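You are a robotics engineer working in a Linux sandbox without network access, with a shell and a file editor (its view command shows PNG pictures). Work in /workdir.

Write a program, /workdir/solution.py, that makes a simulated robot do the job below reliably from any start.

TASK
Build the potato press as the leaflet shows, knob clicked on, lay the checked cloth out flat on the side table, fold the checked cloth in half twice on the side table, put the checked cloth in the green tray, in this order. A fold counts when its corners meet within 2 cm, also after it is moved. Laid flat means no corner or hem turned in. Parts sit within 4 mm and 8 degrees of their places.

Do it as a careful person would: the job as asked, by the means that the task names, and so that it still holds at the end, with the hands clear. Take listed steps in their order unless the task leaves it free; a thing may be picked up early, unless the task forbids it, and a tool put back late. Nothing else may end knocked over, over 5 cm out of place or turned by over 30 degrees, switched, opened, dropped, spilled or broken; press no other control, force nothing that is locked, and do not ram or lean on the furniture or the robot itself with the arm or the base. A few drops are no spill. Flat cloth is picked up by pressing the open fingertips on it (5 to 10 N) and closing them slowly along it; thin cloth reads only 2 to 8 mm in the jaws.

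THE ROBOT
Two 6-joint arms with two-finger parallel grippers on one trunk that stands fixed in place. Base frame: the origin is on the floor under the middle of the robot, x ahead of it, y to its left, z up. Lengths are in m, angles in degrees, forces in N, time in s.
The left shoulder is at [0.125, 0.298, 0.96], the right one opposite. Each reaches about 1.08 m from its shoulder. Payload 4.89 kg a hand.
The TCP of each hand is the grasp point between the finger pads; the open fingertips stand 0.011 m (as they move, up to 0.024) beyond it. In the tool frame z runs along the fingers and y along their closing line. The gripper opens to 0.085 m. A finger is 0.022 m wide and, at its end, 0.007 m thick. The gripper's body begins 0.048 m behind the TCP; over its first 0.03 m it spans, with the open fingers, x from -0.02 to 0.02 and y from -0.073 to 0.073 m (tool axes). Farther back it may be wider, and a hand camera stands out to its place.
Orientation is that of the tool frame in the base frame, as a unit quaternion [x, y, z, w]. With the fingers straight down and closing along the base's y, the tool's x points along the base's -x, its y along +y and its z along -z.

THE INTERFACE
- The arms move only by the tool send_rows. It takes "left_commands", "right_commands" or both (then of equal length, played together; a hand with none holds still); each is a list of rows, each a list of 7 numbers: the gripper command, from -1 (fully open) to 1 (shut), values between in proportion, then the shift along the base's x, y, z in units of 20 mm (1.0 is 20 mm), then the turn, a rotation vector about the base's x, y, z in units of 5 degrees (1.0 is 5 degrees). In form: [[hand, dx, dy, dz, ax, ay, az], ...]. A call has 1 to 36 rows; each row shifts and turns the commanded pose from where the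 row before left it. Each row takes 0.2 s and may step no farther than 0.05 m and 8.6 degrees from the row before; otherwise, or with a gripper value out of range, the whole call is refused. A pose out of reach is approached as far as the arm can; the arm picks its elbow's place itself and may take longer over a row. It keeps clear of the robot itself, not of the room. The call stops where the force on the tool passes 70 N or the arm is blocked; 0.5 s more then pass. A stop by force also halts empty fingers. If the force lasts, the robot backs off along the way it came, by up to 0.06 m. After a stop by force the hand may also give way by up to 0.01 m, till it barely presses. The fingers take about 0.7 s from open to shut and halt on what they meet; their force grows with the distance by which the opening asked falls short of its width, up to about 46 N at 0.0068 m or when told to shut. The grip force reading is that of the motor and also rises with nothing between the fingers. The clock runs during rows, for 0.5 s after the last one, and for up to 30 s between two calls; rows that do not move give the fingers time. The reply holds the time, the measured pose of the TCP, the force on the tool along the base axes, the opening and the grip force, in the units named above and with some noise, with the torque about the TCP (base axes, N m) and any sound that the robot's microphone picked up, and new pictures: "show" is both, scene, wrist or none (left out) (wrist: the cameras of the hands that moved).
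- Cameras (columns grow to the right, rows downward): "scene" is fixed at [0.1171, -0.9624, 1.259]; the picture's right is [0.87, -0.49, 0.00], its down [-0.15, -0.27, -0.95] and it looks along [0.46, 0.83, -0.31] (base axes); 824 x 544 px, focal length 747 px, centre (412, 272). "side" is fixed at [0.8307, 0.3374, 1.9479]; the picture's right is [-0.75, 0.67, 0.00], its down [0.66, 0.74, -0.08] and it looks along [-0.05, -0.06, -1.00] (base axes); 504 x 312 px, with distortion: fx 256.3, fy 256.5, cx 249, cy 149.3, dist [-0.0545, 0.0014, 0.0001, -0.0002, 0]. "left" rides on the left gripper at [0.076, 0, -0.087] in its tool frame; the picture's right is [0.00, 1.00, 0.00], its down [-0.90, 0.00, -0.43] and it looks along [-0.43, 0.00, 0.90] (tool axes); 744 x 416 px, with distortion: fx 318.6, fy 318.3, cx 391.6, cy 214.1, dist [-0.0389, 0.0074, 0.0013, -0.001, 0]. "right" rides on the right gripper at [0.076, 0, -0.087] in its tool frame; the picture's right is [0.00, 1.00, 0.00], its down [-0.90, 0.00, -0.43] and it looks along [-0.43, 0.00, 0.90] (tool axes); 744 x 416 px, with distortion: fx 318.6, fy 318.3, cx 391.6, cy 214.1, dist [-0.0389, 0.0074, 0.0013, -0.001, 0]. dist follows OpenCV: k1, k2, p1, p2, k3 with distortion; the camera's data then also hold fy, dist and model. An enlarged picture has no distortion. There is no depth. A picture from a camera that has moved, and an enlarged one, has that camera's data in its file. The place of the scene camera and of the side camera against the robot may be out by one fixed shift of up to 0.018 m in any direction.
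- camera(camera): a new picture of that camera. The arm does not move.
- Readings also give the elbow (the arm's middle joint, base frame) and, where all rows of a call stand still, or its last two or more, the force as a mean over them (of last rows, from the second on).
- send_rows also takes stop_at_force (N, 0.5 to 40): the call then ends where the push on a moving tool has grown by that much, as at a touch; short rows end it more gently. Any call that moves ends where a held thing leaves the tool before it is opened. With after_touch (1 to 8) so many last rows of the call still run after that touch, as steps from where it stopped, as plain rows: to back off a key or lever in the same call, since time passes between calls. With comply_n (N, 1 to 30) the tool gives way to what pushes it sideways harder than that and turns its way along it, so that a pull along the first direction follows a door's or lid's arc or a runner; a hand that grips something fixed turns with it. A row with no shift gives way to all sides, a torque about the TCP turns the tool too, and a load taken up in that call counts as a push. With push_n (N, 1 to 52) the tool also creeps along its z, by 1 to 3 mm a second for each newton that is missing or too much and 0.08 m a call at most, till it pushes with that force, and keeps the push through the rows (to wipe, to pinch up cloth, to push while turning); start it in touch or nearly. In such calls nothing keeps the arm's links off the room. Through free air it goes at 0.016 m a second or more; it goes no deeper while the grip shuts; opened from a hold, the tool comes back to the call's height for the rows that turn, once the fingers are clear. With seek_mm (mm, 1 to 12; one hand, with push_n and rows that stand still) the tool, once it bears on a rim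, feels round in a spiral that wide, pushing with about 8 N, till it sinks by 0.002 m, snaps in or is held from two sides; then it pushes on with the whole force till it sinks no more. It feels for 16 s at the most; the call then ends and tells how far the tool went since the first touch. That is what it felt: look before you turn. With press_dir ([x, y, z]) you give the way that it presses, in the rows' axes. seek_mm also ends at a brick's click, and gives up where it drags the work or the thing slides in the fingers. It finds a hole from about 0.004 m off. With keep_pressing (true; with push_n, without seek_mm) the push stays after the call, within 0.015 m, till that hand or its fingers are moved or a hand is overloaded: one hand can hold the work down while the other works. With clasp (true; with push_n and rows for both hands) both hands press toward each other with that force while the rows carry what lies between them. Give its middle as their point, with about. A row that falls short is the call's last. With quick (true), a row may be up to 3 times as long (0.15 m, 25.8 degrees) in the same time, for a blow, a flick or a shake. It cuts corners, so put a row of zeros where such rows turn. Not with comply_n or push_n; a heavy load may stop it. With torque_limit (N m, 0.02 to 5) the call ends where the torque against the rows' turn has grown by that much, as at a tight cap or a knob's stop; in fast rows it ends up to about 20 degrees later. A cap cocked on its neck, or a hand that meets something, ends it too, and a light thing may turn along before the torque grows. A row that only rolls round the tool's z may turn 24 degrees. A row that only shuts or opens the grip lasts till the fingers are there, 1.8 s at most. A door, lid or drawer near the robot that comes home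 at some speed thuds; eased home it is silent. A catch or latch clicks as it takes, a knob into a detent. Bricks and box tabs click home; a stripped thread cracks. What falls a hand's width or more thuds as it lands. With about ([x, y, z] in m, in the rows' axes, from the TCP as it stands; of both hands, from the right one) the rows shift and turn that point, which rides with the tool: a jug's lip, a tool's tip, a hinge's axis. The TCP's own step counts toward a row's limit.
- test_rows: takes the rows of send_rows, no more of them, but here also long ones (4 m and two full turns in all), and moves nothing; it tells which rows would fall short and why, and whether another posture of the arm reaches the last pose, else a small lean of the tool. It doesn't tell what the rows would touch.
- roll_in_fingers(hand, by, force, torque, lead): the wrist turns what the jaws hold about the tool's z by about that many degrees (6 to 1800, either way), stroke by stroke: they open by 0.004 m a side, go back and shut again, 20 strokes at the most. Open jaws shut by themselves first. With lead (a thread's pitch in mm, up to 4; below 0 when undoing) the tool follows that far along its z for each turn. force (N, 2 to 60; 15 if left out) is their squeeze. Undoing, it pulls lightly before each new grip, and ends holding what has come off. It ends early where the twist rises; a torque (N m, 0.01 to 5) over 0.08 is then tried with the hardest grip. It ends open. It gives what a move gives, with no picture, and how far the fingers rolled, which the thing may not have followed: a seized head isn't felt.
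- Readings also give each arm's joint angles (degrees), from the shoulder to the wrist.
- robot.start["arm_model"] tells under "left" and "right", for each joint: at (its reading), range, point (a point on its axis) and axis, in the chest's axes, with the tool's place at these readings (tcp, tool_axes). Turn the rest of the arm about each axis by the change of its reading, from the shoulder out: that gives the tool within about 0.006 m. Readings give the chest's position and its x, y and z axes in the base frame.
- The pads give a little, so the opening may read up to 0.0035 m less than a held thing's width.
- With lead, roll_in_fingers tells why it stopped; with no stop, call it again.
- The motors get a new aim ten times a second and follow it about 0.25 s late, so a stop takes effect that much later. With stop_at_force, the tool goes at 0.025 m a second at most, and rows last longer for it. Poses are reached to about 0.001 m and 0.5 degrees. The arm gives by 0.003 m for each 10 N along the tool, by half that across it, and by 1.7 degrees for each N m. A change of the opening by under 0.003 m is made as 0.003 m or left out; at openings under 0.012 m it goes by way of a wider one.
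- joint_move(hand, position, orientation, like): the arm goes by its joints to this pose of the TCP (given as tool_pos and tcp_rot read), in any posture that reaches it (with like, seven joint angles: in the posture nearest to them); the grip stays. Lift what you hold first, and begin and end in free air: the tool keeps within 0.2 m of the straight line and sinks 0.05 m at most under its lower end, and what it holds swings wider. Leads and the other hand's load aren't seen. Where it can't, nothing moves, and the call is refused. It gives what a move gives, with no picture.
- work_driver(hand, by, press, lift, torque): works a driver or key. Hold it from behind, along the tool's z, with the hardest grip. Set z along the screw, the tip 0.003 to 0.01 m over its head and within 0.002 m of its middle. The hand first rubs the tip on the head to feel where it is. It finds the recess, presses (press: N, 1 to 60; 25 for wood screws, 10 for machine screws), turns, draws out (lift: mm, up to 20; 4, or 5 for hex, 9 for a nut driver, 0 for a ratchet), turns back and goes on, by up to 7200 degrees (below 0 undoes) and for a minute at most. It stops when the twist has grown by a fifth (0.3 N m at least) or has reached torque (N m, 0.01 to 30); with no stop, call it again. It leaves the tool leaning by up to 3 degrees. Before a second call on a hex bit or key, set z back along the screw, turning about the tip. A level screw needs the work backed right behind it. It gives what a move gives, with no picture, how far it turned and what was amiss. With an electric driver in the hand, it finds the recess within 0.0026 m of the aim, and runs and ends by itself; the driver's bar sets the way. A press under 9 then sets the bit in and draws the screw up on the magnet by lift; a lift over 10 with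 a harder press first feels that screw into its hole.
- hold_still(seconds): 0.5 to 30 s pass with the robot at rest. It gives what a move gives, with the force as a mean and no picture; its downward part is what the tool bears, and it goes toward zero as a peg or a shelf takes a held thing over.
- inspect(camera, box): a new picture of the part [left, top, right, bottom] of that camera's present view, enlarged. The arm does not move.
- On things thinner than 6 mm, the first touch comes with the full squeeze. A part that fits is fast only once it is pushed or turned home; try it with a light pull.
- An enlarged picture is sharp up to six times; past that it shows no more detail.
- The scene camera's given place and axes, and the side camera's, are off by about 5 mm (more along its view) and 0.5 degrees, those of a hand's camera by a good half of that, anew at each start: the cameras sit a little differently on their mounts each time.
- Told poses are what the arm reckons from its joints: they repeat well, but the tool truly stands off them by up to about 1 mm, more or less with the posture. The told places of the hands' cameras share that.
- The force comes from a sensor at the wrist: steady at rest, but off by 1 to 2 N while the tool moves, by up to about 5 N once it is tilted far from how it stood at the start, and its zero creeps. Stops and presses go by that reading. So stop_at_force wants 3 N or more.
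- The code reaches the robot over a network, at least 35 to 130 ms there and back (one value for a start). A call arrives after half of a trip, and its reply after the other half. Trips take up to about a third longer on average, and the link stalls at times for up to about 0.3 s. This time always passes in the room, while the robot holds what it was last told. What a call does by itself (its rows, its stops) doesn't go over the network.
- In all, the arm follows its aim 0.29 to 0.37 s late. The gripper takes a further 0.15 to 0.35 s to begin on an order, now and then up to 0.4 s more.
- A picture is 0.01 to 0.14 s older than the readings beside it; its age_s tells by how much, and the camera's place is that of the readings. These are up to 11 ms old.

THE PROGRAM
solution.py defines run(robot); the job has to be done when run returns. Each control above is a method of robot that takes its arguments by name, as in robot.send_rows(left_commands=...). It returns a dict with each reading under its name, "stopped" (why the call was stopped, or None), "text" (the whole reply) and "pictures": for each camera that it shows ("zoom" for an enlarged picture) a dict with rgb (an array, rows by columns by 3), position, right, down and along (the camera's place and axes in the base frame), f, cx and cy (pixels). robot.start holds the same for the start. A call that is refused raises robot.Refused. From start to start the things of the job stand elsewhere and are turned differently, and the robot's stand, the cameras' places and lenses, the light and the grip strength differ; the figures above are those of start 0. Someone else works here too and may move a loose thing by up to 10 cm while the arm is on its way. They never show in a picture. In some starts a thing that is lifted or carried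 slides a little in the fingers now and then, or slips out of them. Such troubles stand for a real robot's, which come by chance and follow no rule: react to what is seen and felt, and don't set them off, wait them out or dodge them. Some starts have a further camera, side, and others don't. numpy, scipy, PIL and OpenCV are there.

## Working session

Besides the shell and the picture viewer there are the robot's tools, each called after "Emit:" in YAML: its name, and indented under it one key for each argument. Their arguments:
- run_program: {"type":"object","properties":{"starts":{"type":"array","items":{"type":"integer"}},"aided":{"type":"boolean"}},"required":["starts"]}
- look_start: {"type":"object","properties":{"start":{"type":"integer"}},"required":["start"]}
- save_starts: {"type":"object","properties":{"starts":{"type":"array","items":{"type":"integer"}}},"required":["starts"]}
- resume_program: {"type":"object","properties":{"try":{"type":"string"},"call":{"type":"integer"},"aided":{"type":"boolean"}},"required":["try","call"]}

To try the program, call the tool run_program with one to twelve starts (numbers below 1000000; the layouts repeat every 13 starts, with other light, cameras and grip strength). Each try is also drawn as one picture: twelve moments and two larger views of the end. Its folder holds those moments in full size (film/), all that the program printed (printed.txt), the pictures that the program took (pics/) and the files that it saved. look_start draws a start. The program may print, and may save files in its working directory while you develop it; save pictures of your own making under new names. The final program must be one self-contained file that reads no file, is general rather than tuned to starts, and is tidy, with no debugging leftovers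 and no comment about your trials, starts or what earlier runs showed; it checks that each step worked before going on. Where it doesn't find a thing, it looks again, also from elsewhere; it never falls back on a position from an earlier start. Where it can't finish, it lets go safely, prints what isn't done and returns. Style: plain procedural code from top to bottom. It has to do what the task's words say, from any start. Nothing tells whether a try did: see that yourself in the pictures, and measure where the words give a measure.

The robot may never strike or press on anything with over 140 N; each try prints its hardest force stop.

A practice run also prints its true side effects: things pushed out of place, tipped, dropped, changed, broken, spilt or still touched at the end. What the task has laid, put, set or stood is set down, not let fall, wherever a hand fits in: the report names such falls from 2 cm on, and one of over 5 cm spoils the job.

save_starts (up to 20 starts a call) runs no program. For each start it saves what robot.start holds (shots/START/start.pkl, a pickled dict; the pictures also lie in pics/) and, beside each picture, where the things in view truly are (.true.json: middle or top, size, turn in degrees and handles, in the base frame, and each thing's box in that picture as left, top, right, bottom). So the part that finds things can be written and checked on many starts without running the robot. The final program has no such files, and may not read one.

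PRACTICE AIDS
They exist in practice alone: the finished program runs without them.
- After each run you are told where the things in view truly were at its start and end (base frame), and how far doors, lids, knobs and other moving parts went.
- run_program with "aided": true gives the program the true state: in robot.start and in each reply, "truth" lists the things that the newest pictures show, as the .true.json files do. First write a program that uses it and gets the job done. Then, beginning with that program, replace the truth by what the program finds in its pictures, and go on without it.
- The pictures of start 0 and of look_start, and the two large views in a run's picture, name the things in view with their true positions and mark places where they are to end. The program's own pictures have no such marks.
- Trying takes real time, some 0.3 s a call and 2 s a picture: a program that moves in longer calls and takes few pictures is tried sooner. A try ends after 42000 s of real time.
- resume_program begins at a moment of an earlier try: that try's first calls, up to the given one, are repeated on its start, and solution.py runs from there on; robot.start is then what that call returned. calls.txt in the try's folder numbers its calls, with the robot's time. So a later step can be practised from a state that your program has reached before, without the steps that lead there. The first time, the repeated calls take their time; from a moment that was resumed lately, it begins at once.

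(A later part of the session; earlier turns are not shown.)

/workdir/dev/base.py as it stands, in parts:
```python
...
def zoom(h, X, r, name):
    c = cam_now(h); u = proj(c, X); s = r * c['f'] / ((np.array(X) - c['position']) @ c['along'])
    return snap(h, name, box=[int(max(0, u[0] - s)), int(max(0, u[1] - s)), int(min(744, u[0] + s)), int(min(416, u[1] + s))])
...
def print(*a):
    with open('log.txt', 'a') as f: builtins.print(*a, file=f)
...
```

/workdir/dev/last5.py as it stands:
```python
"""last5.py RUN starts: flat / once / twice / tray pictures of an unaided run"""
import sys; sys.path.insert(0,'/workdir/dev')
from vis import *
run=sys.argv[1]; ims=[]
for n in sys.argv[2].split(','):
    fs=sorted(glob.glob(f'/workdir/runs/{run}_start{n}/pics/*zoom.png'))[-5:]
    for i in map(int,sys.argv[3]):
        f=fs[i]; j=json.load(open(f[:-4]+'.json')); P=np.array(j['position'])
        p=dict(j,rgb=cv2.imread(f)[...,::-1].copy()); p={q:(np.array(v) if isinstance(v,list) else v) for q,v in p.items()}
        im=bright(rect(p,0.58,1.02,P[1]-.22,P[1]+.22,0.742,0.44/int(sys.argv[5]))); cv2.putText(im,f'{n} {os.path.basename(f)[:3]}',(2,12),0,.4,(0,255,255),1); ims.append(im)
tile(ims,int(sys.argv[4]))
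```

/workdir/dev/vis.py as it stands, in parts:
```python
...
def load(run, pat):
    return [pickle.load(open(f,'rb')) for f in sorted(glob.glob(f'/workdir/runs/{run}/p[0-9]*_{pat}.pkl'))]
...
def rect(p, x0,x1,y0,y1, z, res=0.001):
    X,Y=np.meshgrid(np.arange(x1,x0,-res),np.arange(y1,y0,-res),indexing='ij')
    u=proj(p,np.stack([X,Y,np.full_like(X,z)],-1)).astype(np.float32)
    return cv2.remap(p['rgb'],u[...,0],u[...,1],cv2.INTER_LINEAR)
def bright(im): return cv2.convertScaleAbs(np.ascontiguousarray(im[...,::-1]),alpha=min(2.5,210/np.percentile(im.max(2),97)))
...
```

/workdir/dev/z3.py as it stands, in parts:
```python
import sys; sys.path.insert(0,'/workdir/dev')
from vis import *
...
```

Emit:
run_program:
  starts: [192,193,194,195,196,197,198,199,200,201]

```text
start 192: the program ran to its end; ended at 748 s after 390 calls; force stops 0; side effects: none; picture: runs/044_start192/film.png
truly, at the start (base frame, m): press beaker middle [0.886, 0.443, 0.777], turned -88.0 degrees; press sieve middle [0.908, 0.598, 0.775], turned -135.0 degrees; press plunger middle [0.776, 0.543, 0.789], turned -99.0 degrees; guide lid middle [0.714, 0.41, 0.751], turned -15.0 degrees; press knob middle [0.66, 0.645, 0.755], turned -79.0 degrees; checked cloth middle [0.907, 0.173, 0.76], its own corners [[0.812, 0.186, 0.741], [0.896, 0.115, 0.741], [1.013, 0.124, 0.741], [0.911, 0.348, 0.741]], 35% lying open; side table top [0.895, 0.2, 0.74], turned -90.0 degrees; cloth tray top [0.891, -0.086, 0.744], turned -99.0 degrees
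truly, at the end (base frame, m): press beaker middle [0.855, 0.619, 0.777], turned -88.0 degrees; press sieve middle [0.855, 0.618, 0.805], turned 179.0 degrees; press plunger middle [0.856, 0.619, 0.822], turned -91.0 degrees; guide lid middle [0.855, 0.618, 0.845], turned -50.0 degrees; press knob middle [0.856, 0.619, 0.873], turned -114.0 degrees; checked cloth middle [0.897, -0.078, 0.748], its own corners [[0.822, 0.005, 0.749], [0.826, 0.005, 0.748], [0.818, 0.002, 0.747], [0.83, 0.008, 0.745]], 27% lying open; side table top [0.895, 0.2, 0.74], turned -90.0 degrees; cloth tray top [0.89, -0.085, 0.744], turned -98.0 degrees
truly, parts that move: door lever turns from 0 (shut) to 40 (open) degrees: -0 at the start, -0 to -0 on the way, -0 at the end
Done: build the press, lay the cloth flat, fold it twice, put it in the tray

start 193: the program ran to its end; ended at 443 s after 240 calls; force stops 0; side effects: none; picture: runs/044_start193/film.png
truly, at the start (base frame, m): press beaker middle [0.678, 0.304, 0.777], turned 115.0 degrees; press sieve middle [0.896, 0.579, 0.775], turned 109.0 degrees; press plunger middle [0.685, 0.686, 0.789], turned -166.0 degrees; guide lid middle [0.745, 0.504, 0.751], turned -92.0 degrees; press knob middle [0.765, 0.403, 0.755], turned -91.0 degrees; checked cloth middle [0.868, 0.136, 0.762], its own corners [[0.776, 0.176, 0.741], [0.844, 0.078, 0.741], [0.947, 0.069, 0.741], [0.885, 0.293, 0.741]], 30% lying open; side table top [0.895, 0.2, 0.74], turned -90.0 degrees; cloth tray top [0.838, -0.102, 0.744], turned -120.0 degrees; green tray middle [0.838, -0.102, 0.752], turned -120.0 degrees
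truly, at the end (base frame, m): press beaker middle [0.733, 0.624, 0.777], turned 115.0 degrees; press sieve middle [0.732, 0.622, 0.805], turned 73.0 degrees; press plunger middle [0.733, 0.621, 0.822], turned 155.0 degrees; guide lid middle [0.733, 0.622, 0.845], turned -98.0 degrees; press knob middle [0.733, 0.621, 0.873], turned -81.0 degrees; checked cloth middle [0.845, -0.101, 0.748], its own corners [[0.813, 0.002, 0.749], [0.81, 0.006, 0.747], [0.811, 0.009, 0.745], [0.817, 0.003, 0.749]], 27% lying open; side table top [0.895, 0.2, 0.74], turned -90.0 degrees; cloth tray top [0.838, -0.102, 0.744], turned -120.0 degrees; green tray middle [0.838, -0.102, 0.752], turned -120.0 degrees
truly, parts that move: door lever turns from 0 (shut) to 40 (open) degrees: -0 at the start, -0 to -0 on the way, -0 at the end
Done: build the press, lay the cloth flat, fold it twice, put it in the tray

start 194: the program ran to its end; ended at 595 s after 320 calls; force stops 0; side effects: none; picture: runs/044_start194/film.png
truly, at the start (base frame, m): press beaker middle [0.874, 0.477, 0.777], turned -55.0 degrees; press sieve middle [0.862, 0.625, 0.775], turned -125.0 degrees; press plunger middle [0.718, 0.646, 0.789], turned -44.0 degrees; guide lid middle [0.717, 0.504, 0.751], turned -90.0 degrees; press knob middle [0.673, 0.352, 0.755], turned 111.0 degrees; checked cloth middle [0.818, 0.135, 0.766], its own corners [[0.751, 0.177, 0.748], [0.785, 0.082, 0.741], [0.913, 0.059, 0.744], [0.792, 0.207, 0.78]], 19% lying open; side table top [0.895, 0.2, 0.74], turned -90.0 degrees; cloth tray top [0.925, -0.111, 0.744], turned -69.0 degrees
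truly, at the end (base frame, m): press beaker middle [0.853, 0.61, 0.777], turned -58.0 degrees; press sieve middle [0.853, 0.608, 0.805], turned -148.0 degrees; press plunger middle [0.854, 0.606, 0.822], turned -81.0 degrees; guide lid middle [0.854, 0.607, 0.845], turned -128.0 degrees; press knob middle [0.854, 0.606, 0.873], turned 73.0 degrees; checked cloth middle [0.927, -0.103, 0.747], its own corners [[0.822, -0.058, 0.745], [0.823, -0.062, 0.746], [0.824, -0.063, 0.748], [0.827, -0.061, 0.75]], 27% lying open; side table top [0.895, 0.2, 0.74], turned -90.0 degrees; cloth tray top [0.925, -0.111, 0.744], turned -69.0 degrees
truly, parts that move: door lever turns from 0 (shut) to 40 (open) degrees: -0 at the start, -0 to -0 on the way, -0 at the end
Done: build the press, lay the cloth flat, fold it twice, put it in the tray

start 195: the program ran to its end; ended at 663 s after 350 calls; force stops 0; side effects: none; picture: runs/044_start195/film.png
truly, at the start (base frame, m): press beaker middle [0.871, 0.436, 0.777], turned 27.0 degrees; press sieve middle [0.883, 0.665, 0.775], turned -50.0 degrees; press plunger middle [0.741, 0.639, 0.789], turned 76.0 degrees; guide lid middle [0.746, 0.454, 0.751], turned -90.0 degrees; press knob middle [0.671, 0.362, 0.755], turned -75.0 degrees; checked cloth middle [0.858, 0.165, 0.759], its own corners [[0.773, 0.204, 0.749], [0.833, 0.106, 0.741], [0.955, 0.112, 0.741], [0.897, 0.312, 0.741]], 28% lying open; side table top [0.895, 0.2, 0.74], turned -90.0 degrees; cloth tray top [0.909, -0.182, 0.744], turned -58.0 degrees
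truly, at the end (base frame, m): press beaker middle [0.854, 0.549, 0.777], turned 22.0 degrees; press sieve middle [0.855, 0.547, 0.805], turned -89.0 degrees; press plunger middle [0.856, 0.547, 0.822], turned 37.0 degrees; guide lid middle [0.857, 0.547, 0.845], turned -174.0 degrees; press knob middle [0.856, 0.547, 0.873], turned -120.0 degrees; checked cloth middle [0.91, -0.173, 0.748], its own corners [[0.802, -0.149, 0.748], [0.8, -0.149, 0.747], [0.799, -0.148, 0.745], [0.805, -0.146, 0.75]], 27% lying open; side table top [0.895, 0.2, 0.74], turned -90.0 degrees; cloth tray top [0.908, -0.183, 0.744], turned -58.0 degrees
truly, parts that move: door lever turns from 0 (shut) to 40 (open) degrees: -0 at the start, -0 to -0 on the way, -0 at the end
Done: build the press, lay the cloth flat, fold it twice, put it in the tray

start 196: the program ran to its end; ended at 438 s after 240 calls; force stops 0; side effects: none; picture: runs/044_start196/film.png
truly, at the start (base frame, m): press beaker middle [0.867, 0.509, 0.777], turned 35.0 degrees; press sieve middle [0.884, 0.685, 0.775], turned -173.0 degrees; press plunger middle [0.764, 0.662, 0.789], turned 48.0 degrees; guide lid middle [0.738, 0.516, 0.751], turned -85.0 degrees; press knob middle [0.851, 0.386, 0.755], turned 57.0 degrees; checked cloth middle [0.905, 0.208, 0.76], its own corners [[0.807, 0.223, 0.75], [0.872, 0.165, 0.741], [0.994, 0.139, 0.741], [0.984, 0.364, 0.747]], 32% lying open; cloth tray top [0.868, -0.178, 0.744], turned -65.0 degrees
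truly, at the end (base frame, m): press beaker middle [0.863, 0.548, 0.777], turned 32.0 degrees; press sieve middle [0.863, 0.546, 0.805], turned 149.0 degrees; press plunger middle [0.864, 0.546, 0.822], turned 14.0 degrees; guide lid middle [0.864, 0.546, 0.845], turned -125.0 degrees; press knob middle [0.864, 0.546, 0.873], turned -71.0 degrees; checked cloth middle [0.87, -0.167, 0.748], its own corners [[0.765, -0.136, 0.749], [0.764, -0.134, 0.747], [0.761, -0.133, 0.745], [0.768, -0.134, 0.75]], 27% lying open; side table top [0.895, 0.2, 0.74], turned -90.0 degrees; cloth tray top [0.868, -0.178, 0.744], turned -65.0 degrees; green tray middle [0.868, -0.178, 0.752], turned -65.0 degrees
truly, parts that move: door lever turns from 0 (shut) to 40 (open) degrees: -0 at the start, -0 to -0 on the way, -0 at the end
Done: build the press, lay the cloth flat, fold it twice, put it in the tray

start 197: the program ran to its end; ended at 733 s after 372 calls; force stops 0; side effects: none; picture: runs/044_start197/film.png
truly, at the start (base frame, m): press beaker middle [0.781, 0.367, 0.777], turned -83.0 degrees; press sieve middle [0.876, 0.505, 0.775], turned -29.0 degrees; press plunger middle [0.739, 0.72, 0.789], turned -128.0 degrees; guide lid middle [0.718, 0.555, 0.751], turned -119.0 degrees; press knob middle [0.642, 0.39, 0.755], turned -62.0 degrees; checked cloth middle [0.922, 0.186, 0.76], its own corners [[0.837, 0.208, 0.761], [0.894, 0.136, 0.741], [1.01, 0.121, 0.741], [0.974, 0.35, 0.741]], 29% lying open; side table top [0.895, 0.2, 0.74], turned -90.0 degrees; cloth tray top [0.865, -0.165, 0.744], turned -71.0 degrees
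truly, at the end (base frame, m): press beaker middle [0.784, 0.555, 0.777], turned -85.0 degrees; press sieve middle [0.784, 0.554, 0.805], turned -69.0 degrees; press plunger middle [0.785, 0.555, 0.822], turned -158.0 degrees; guide lid middle [0.785, 0.555, 0.845], turned -156.0 degrees; press knob middle [0.785, 0.555, 0.873], turned -99.0 degrees; checked cloth middle [0.869, -0.159, 0.748], its own corners [[0.766, -0.111, 0.745], [0.77, -0.109, 0.754], [0.769, -0.111, 0.748], [0.766, -0.113, 0.746]], 26% lying open; side table top [0.895, 0.2, 0.74], turned -90.0 degrees; cloth tray top [0.865, -0.165, 0.744], turned -71.0 degrees; green tray middle [0.865, -0.165, 0.752], turned -71.0 degrees
truly, parts that move: door lever turns from 0 (shut) to 40 (open) degrees: -0 at the start, -0 to -0 on the way, -0 at the end
Done: build the press, lay the cloth flat, fold it twice, put it in the tray

start 198: the program ran to its end; ended at 459 s after 249 calls; force stops 0; side effects: none; picture: runs/044_start198/film.png
truly, at the start (base frame, m): press beaker middle [0.817, 0.53, 0.777], turned 169.0 degrees; press sieve middle [0.876, 0.699, 0.775], turned 37.0 degrees; press plunger middle [0.726, 0.694, 0.789], turned 96.0 degrees; guide lid middle [0.646, 0.539, 0.751], turned -51.0 degrees; press knob middle [0.812, 0.414, 0.755], turned -63.0 degrees; checked cloth middle [0.887, 0.206, 0.762], its own corners [[0.796, 0.22, 0.749], [0.854, 0.148, 0.741], [0.96, 0.128, 0.741], [0.965, 0.355, 0.762]], 29% lying open; side table top [0.895, 0.2, 0.74], turned -90.0 degrees; cloth tray top [0.848, -0.153, 0.744], turned -117.0 degrees
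truly, at the end (base frame, m): press beaker middle [0.811, 0.575, 0.777], turned 167.0 degrees; press sieve middle [0.811, 0.574, 0.805], turned 0.0 degrees; press plunger middle [0.812, 0.574, 0.822], turned 64.0 degrees; guide lid middle [0.812, 0.574, 0.845], turned -93.0 degrees; press knob middle [0.812, 0.574, 0.873], turned 156.0 degrees; checked cloth middle [0.852, -0.152, 0.748], its own corners [[0.813, -0.05, 0.749], [0.813, -0.048, 0.748], [0.812, -0.044, 0.745], [0.825, -0.05, 0.75]], 27% lying open; side table top [0.895, 0.2, 0.74], turned -90.0 degrees; cloth tray top [0.846, -0.153, 0.744], turned -117.0 degrees; green tray middle [0.846, -0.153, 0.752], turned -117.0 degrees
truly, parts that move: door lever turns from 0 (shut) to 40 (open) degrees: -0 at the start, -0 to -0 on the way, -0 at the end
Done: build the press, lay the cloth flat, fold it twice, put it in the tray

start 199: the program ran to its end; ended at 565 s after 309 calls; force stops 0; side effects: none; picture: runs/044_start199/film.png
truly, at the start (base frame, m): press beaker middle [0.765, 0.409, 0.777], turned 36.0 degrees; press sieve middle [0.895, 0.638, 0.775], turned -49.0 degrees; press plunger middle [0.773, 0.607, 0.789], turned 89.0 degrees; guide lid middle [0.663, 0.624, 0.751], turned -162.0 degrees; press knob middle [0.652, 0.451, 0.755], turned 24.0 degrees; checked cloth middle [0.819, 0.182, 0.76], its own corners [[0.744, 0.226, 0.741], [0.78, 0.135, 0.741], [0.916, 0.113, 0.741], [0.9, 0.333, 0.741]], 31% lying open; side table top [0.895, 0.2, 0.74], turned -90.0 degrees; cloth tray top [0.889, -0.061, 0.744], turned -97.0 degrees; door lever middle [0.489, 0.972, 1.021], turned to -0.0 degrees (shut 0.0, open 40.0)
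truly, at the end (base frame, m): press beaker middle [0.781, 0.643, 0.777], turned 36.0 degrees; press sieve middle [0.78, 0.643, 0.805], turned -99.0 degrees; press plunger middle [0.781, 0.644, 0.822], turned 73.0 degrees; guide lid middle [0.78, 0.643, 0.845], turned 169.0 degrees; press knob middle [0.781, 0.644, 0.873], turned -8.0 degrees; checked cloth middle [0.893, -0.05, 0.748], its own corners [[0.818, 0.03, 0.745], [0.813, 0.027, 0.745], [0.813, 0.028, 0.749], [0.82, 0.027, 0.76]], 26% lying open; side table top [0.895, 0.2, 0.74], turned -90.0 degrees; cloth tray top [0.887, -0.06, 0.744], turned -96.0 degrees
truly, parts that move: door lever turns from 0 (shut) to 40 (open) degrees: -0 at the start, -0 to -0 on the way, -0 at the end
Done: build the press, lay the cloth flat, fold it twice, put it in the tray

start 200: the program ran to its end; ended at 467 s after 251 calls; force stops 0; side effects: none; picture: runs/044_start200/film.png
truly, at the start (base frame, m): press beaker middle [0.765, 0.416, 0.777], turned -2.0 degrees; press sieve middle [0.872, 0.634, 0.775], turned -108.0 degrees; press plunger middle [0.683, 0.685, 0.789], turned -19.0 degrees; guide lid middle [0.737, 0.556, 0.751], turned -87.0 degrees; press knob middle [0.665, 0.354, 0.755], turned -13.0 degrees; checked cloth middle [0.857, 0.148, 0.759], its own corners [[0.764, 0.157, 0.75], [0.812, 0.087, 0.741], [0.938, 0.07, 0.741], [0.903, 0.309, 0.741]], 28% lying open; side table top [0.895, 0.2, 0.74], turned -90.0 degrees; cloth tray top [0.894, -0.114, 0.744], turned -99.0 degrees; door lever middle [0.489, 0.972, 1.021], turned to -0.0 degrees (shut 0.0, open 40.0)
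truly, at the end (base frame, m): press beaker middle [0.785, 0.595, 0.777], turned -4.0 degrees; press sieve middle [0.785, 0.594, 0.805], turned -147.0 degrees; press plunger middle [0.786, 0.593, 0.822], turned -56.0 degrees; guide lid middle [0.786, 0.593, 0.845], turned -125.0 degrees; press knob middle [0.786, 0.593, 0.873], turned -110.0 degrees; checked cloth middle [0.896, -0.111, 0.748], its own corners [[0.826, -0.02, 0.749], [0.832, -0.017, 0.747], [0.823, -0.025, 0.746], [0.837, -0.018, 0.745]], 26% lying open; side table top [0.895, 0.2, 0.74], turned -90.0 degrees; cloth tray top [0.893, -0.113, 0.744], turned -99.0 degrees
truly, parts that move: door lever turns from 0 (shut) to 40 (open) degrees: -0 at the start, -0 to -0 on the way, -0 at the end
Done: build the press, lay the cloth flat, fold it twice, put it in the tray

start 201: the program ran to its end; ended at 827 s after 431 calls; force stops 0; side effects: none; picture: runs/044_start201/film.png
truly, at the start (base frame, m): press beaker middle [0.797, 0.457, 0.777], turned -80.0 degrees; press sieve middle [0.877, 0.641, 0.775], turned -85.0 degrees; press plunger middle [0.697, 0.701, 0.789], turned 137.0 degrees; guide lid middle [0.657, 0.551, 0.751], turned -46.0 degrees; press knob middle [0.67, 0.332, 0.755], turned -8.0 degrees; checked cloth middle [0.827, 0.215, 0.76], its own corners [[0.733, 0.242, 0.746], [0.798, 0.165, 0.741], [0.935, 0.163, 0.741], [0.826, 0.347, 0.741]], 27% lying open; side table top [0.895, 0.25, 0.74], turned -90.0 degrees; cloth tray top [0.792, -0.116, 0.744], turned -65.0 degrees; green tray middle [0.792, -0.116, 0.752], turned -65.0 degrees
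truly, at the end (base frame, m): press beaker middle [0.783, 0.608, 0.777], turned -82.0 degrees; press sieve middle [0.784, 0.606, 0.805], turned -122.0 degrees; press plunger middle [0.785, 0.606, 0.822], turned 100.0 degrees; guide lid middle [0.784, 0.606, 0.845], turned -84.0 degrees; press knob middle [0.785, 0.606, 0.873], turned -45.0 degrees; checked cloth middle [0.796, -0.11, 0.748], its own corners [[0.688, -0.076, 0.747], [0.697, -0.066, 0.745], [0.69, -0.072, 0.752], [0.694, -0.072, 0.75]], 27% lying open; side table top [0.895, 0.25, 0.74], turned -90.0 degrees; cloth tray top [0.791, -0.117, 0.744], turned -66.0 degrees; green tray middle [0.791, -0.117, 0.752], turned -66.0 degrees
truly, parts that move: door lever turns from 0 (shut) to 40 (open) degrees: -0 at the start, -0 to -0 on the way, -0 at the end
Done: build the press, lay the cloth flat, fold it twice, put it in the tray
```

```bash
cd /workdir && cmp solution.py runs/044_start192/solution.py && echo "solution.py == run 044" && python - <<'E'
import numpy as np, itertools, glob, json, os
C={192:[[0.822,0.005,0.749],[0.826,0.005,0.748],[0.818,0.002,0.747],[0.83,0.008,0.745]],193:[[0.813,0.002,0.749],[0.81,0.006,0.747],[0.811,0.009,0.745],[0.817,0.003,0.749]],
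194:[[0.822,-0.058,0.745],[0.823,-0.062,0.746],[0.824,-0.063,0.748],[0.827,-0.061,0.75]],195:[[0.802,-0.149,0.748],[0.8,-0.149,0.747],[0.799,-0.148,0.745],[0.805,-0.146,0.75]],
196:[[0.765,-0.136,0.749],[0.764,-0.134,0.747],[0.761,-0.133,0.745],[0.768,-0.134,0.75]],197:[[0.766,-0.111,0.745],[0.77,-0.109,0.754],[0.769,-0.111,0.748],[0.766,-0.113,0.746]],
198:[[0.813,-0.05,0.749],[0.813,-0.048,0.748],[0.812,-0.044,0.745],[0.825,-0.05,0.75]],199:[[0.818,0.03,0.745],[0.813,0.027,0.745],[0.813,0.028,0.749],[0.82,0.027,0.76]],
200:[[0.826,-0.02,0.749],[0.832,-0.017,0.747],[0.823,-0.025,0.746],[0.837,-0.018,0.745]],201:[[0.688,-0.076,0.747],[0.697,-0.066,0.745],[0.69,-0.072,0.752],[0.694,-0.072,0.75]]}
P={192:[886,443,855,619,855,618,856,619,855,618,856,619],193:[678,304,733,624,732,622,733,621,733,622,733,621],194:[874,477,853,610,853,608,854,606,854,607,854,606],
195:[871,436,854,549,855,547,856,547,857,547,856,547],196:[867,509,863,548,863,546,864,546,864,546,864,546],197:[781,367,784,555,784,554,785,555,785,555,785,555],
198:[817,530,811,575,811,574,812,574,812,574,812,574],199:[765,409,781,643,780,643,781,644,780,643,781,644],200:[765,416,785,595,785,594,786,593,786,593,786,593],201:[797,457,783,608,784,606,785,606,784,606,785,606]}
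for s,c in C.items():
    c=np.array(c); p=np.array(P[s]).reshape(-1,2)
    seq=''
    for f in sorted(glob.glob(f'runs/044_start{s}/pics/*.json')):
        j=json.load(open(f)); z='zoom' in f
        if not z and 'left' not in f: continue
        if z and j['position'][2]>1.09 and j['position'][1]<0.33 and len(seq)>27: break
        seq+='z' if z else 'c'
    print(s,'gap %.0f'%(1000*max(np.linalg.norm(a-b) for a,b in itertools.combinations(c,2))),'off beaker',np.linalg.norm(p[2:]-p[1],axis=1).round(1),'slid %.0f'%np.linalg.norm(p[1]-p[0]),seq)
E
python dev/rounds.py 044 192,193,194,195,196,197,198,199,200,201 | cut -c1-260; python dev/last5.py 044 192,193,194,195,196,197,198,199,200,201 0 5 260
```

```text
solution.py == run 044
192 gap 14 off beaker [1. 1. 1. 1.] slid 179 ccczzzzccczczzczczzczczzczczzczc
193 gap 9 off beaker [2.2 3.  2.  3. ] slid 325 ccczzzzccczczzczczzczczzczczzczc
194 gap 8 off beaker [2.  4.1 3.2 4.1] slid 135 ccczzzzccczczzczczzczczzczczzczc
195 gap 8 off beaker [2.2 2.8 3.6 2.8] slid 114 ccczzzzccczczzczczzczczzczcczzczzzczczzczc
196 gap 9 off beaker [2.  2.2 2.2 2.2] slid 39 ccczzzzccczczzczczzczczzczczzczc
197 gap 10 off beaker [1. 1. 1. 1.] slid 188 ccczzzzccczczzczcczczzczczzczczzczc
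198 gap 15 off beaker [1.  1.4 1.4 1.4] slid 45 ccczzzzccczczzczczzczcczczzczczzczc
199 gap 17 off beaker [1. 1. 1. 1.] slid 235 ccczzzzccczczzczczzczczzczczzczc
200 gap 16 off beaker [1.  2.2 2.2 2.2] slid 180 ccczzzzccczcczczzczczzczczzczczzczc
201 gap 14 off beaker [2.2 2.8 2.2 2.8] slid 152 ccczzzzccczczzczczzczczzczczzczc
192 0.62 | 0.68 | 0.66 | 0.68 | 0.62 | 0.68 | 0.75 | 0.76 | 1.04 g[4,2,4,1] H[3,3,3,3]
193 0.87 | 1.04 g[4,7,4,3] H[3,3,2,3]
194 0.71 | 0.80 | 0.80 | 1.00 g[4,4,0,4] H[2,2,2,4]
195 0.71 | 1.00 g[6,10,1,4] H[2,10,2,4] | 1.01 g[6,6,6,2] H[2,2,12,2] | 1.01 g[3,7,2,2] H[2,6,3,3]
196 0.88 | 1.00 g[3,7,3,3] H[4,3,2,5]
197 0.55 | 0.87 | 0.87 | 0.86 | 0.92 | 1.01 g[8,4,4,33] | 1.00 g[4,5,33,7] | 1.02 g[4,4,2,4] H[2,4,2,4]
198 1.01 g[7,2,10,3] | 1.02 g[4,8,1,3] H[3,5,3,3]
199 0.61 | 0.85 | 0.85 | 0.86 | 0.90 | 1.00 g[3,4,2,4] H[3,7,7,3]
200 0.84 | 1.04 g[3,8,1,3] H[3,5,4,5] | 1.03 g[6,2,9,2] H[2,2,4,2]
201 0.75 | 0.83 | 0.99 g[0,45,28,0] | 0.99 g[4,4,1,1] | 0.99 g[7,2,0,4] | 0.93 | 0.93 | 0.93 | 0.93 | 0.93 g[0,2,3,1] | 0.93 g[3,4,1,2] | 1.03 g[4,4,1,1] H[5,3,5,3]
```

View /workdir/m.png

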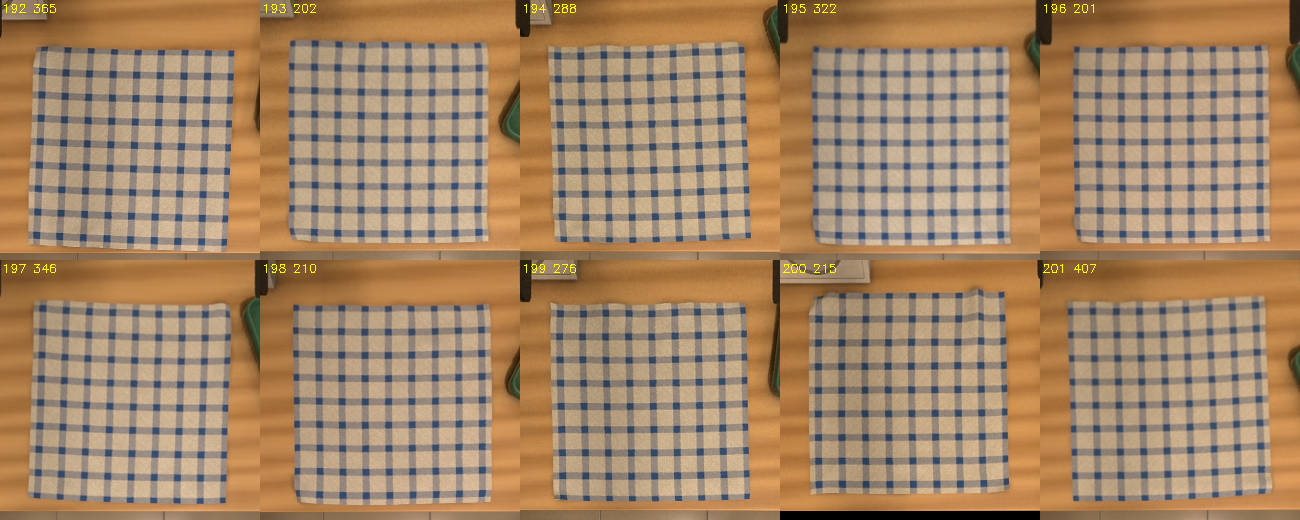

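```bash
cd /workdir && cat > dev/z4.py <<'E'
import sys; sys.path.insert(0,'/workdir/dev')
from vis import *
def seq(n):
    return [f for f in sorted(glob.glob(f'/workdir/runs/044_start{n}/pics/*.png')) if 'zoom' in f or 'left' in f]
ims=[]
for n,idx in ((195,range(22,30)),(197,range(15,19)),(198,range(20,24)),(200,range(10,16))):
    S=seq(n)
    for i in idx:
        im=cv2.imread(S[i]); h,w=im.shape[:2]; c=min(h,w); im=cv2.resize(im[:, (w-c)//2:(w+c)//2] if 'zoom' in S[i] else im[:, 150:620],(160,160))
        cv2.putText(im,f'{n} {os.path.basename(S[i])[:5]}',(2,12),0,.4,(0,255,255),1); ims.append(im)
for f in sorted(glob.glob('/workdir/runs/044_start200/pics/*zoom.png'))[-5:-3]:
    j=json.load(open(f[:-4]+'.json')); p=dict(j,rgb=cv2.imread(f)[...,::-1].copy()); p={q:(np.array(v) if isinstance(v,list) else v) for q,v in p.items()}
    if len(ims)==22: y=p['position'][1]+.16
    ims.append(cv2.resize(bright(rect(p,0.905,0.995,y-.045,y+.045,0.742,0.09/160)),(160,160)))
cv2.imwrite('/workdir/m.png',np.vstack([np.hstack(ims[i:i+8]) for i in (0,8,16)]))
E
python dev/z4.py
```

```text
(no output)
```

View /workdir/m.png

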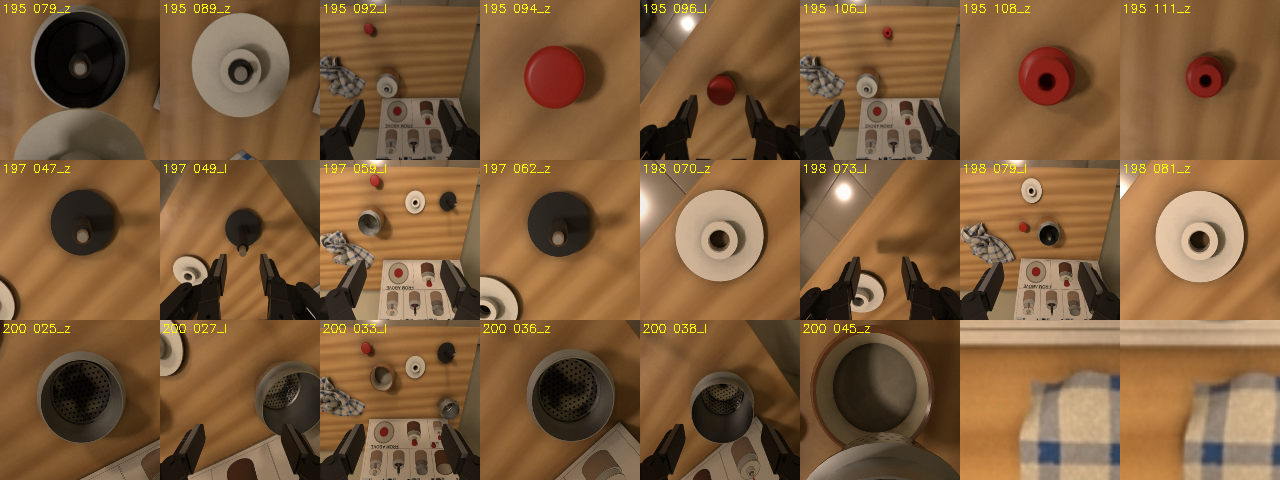

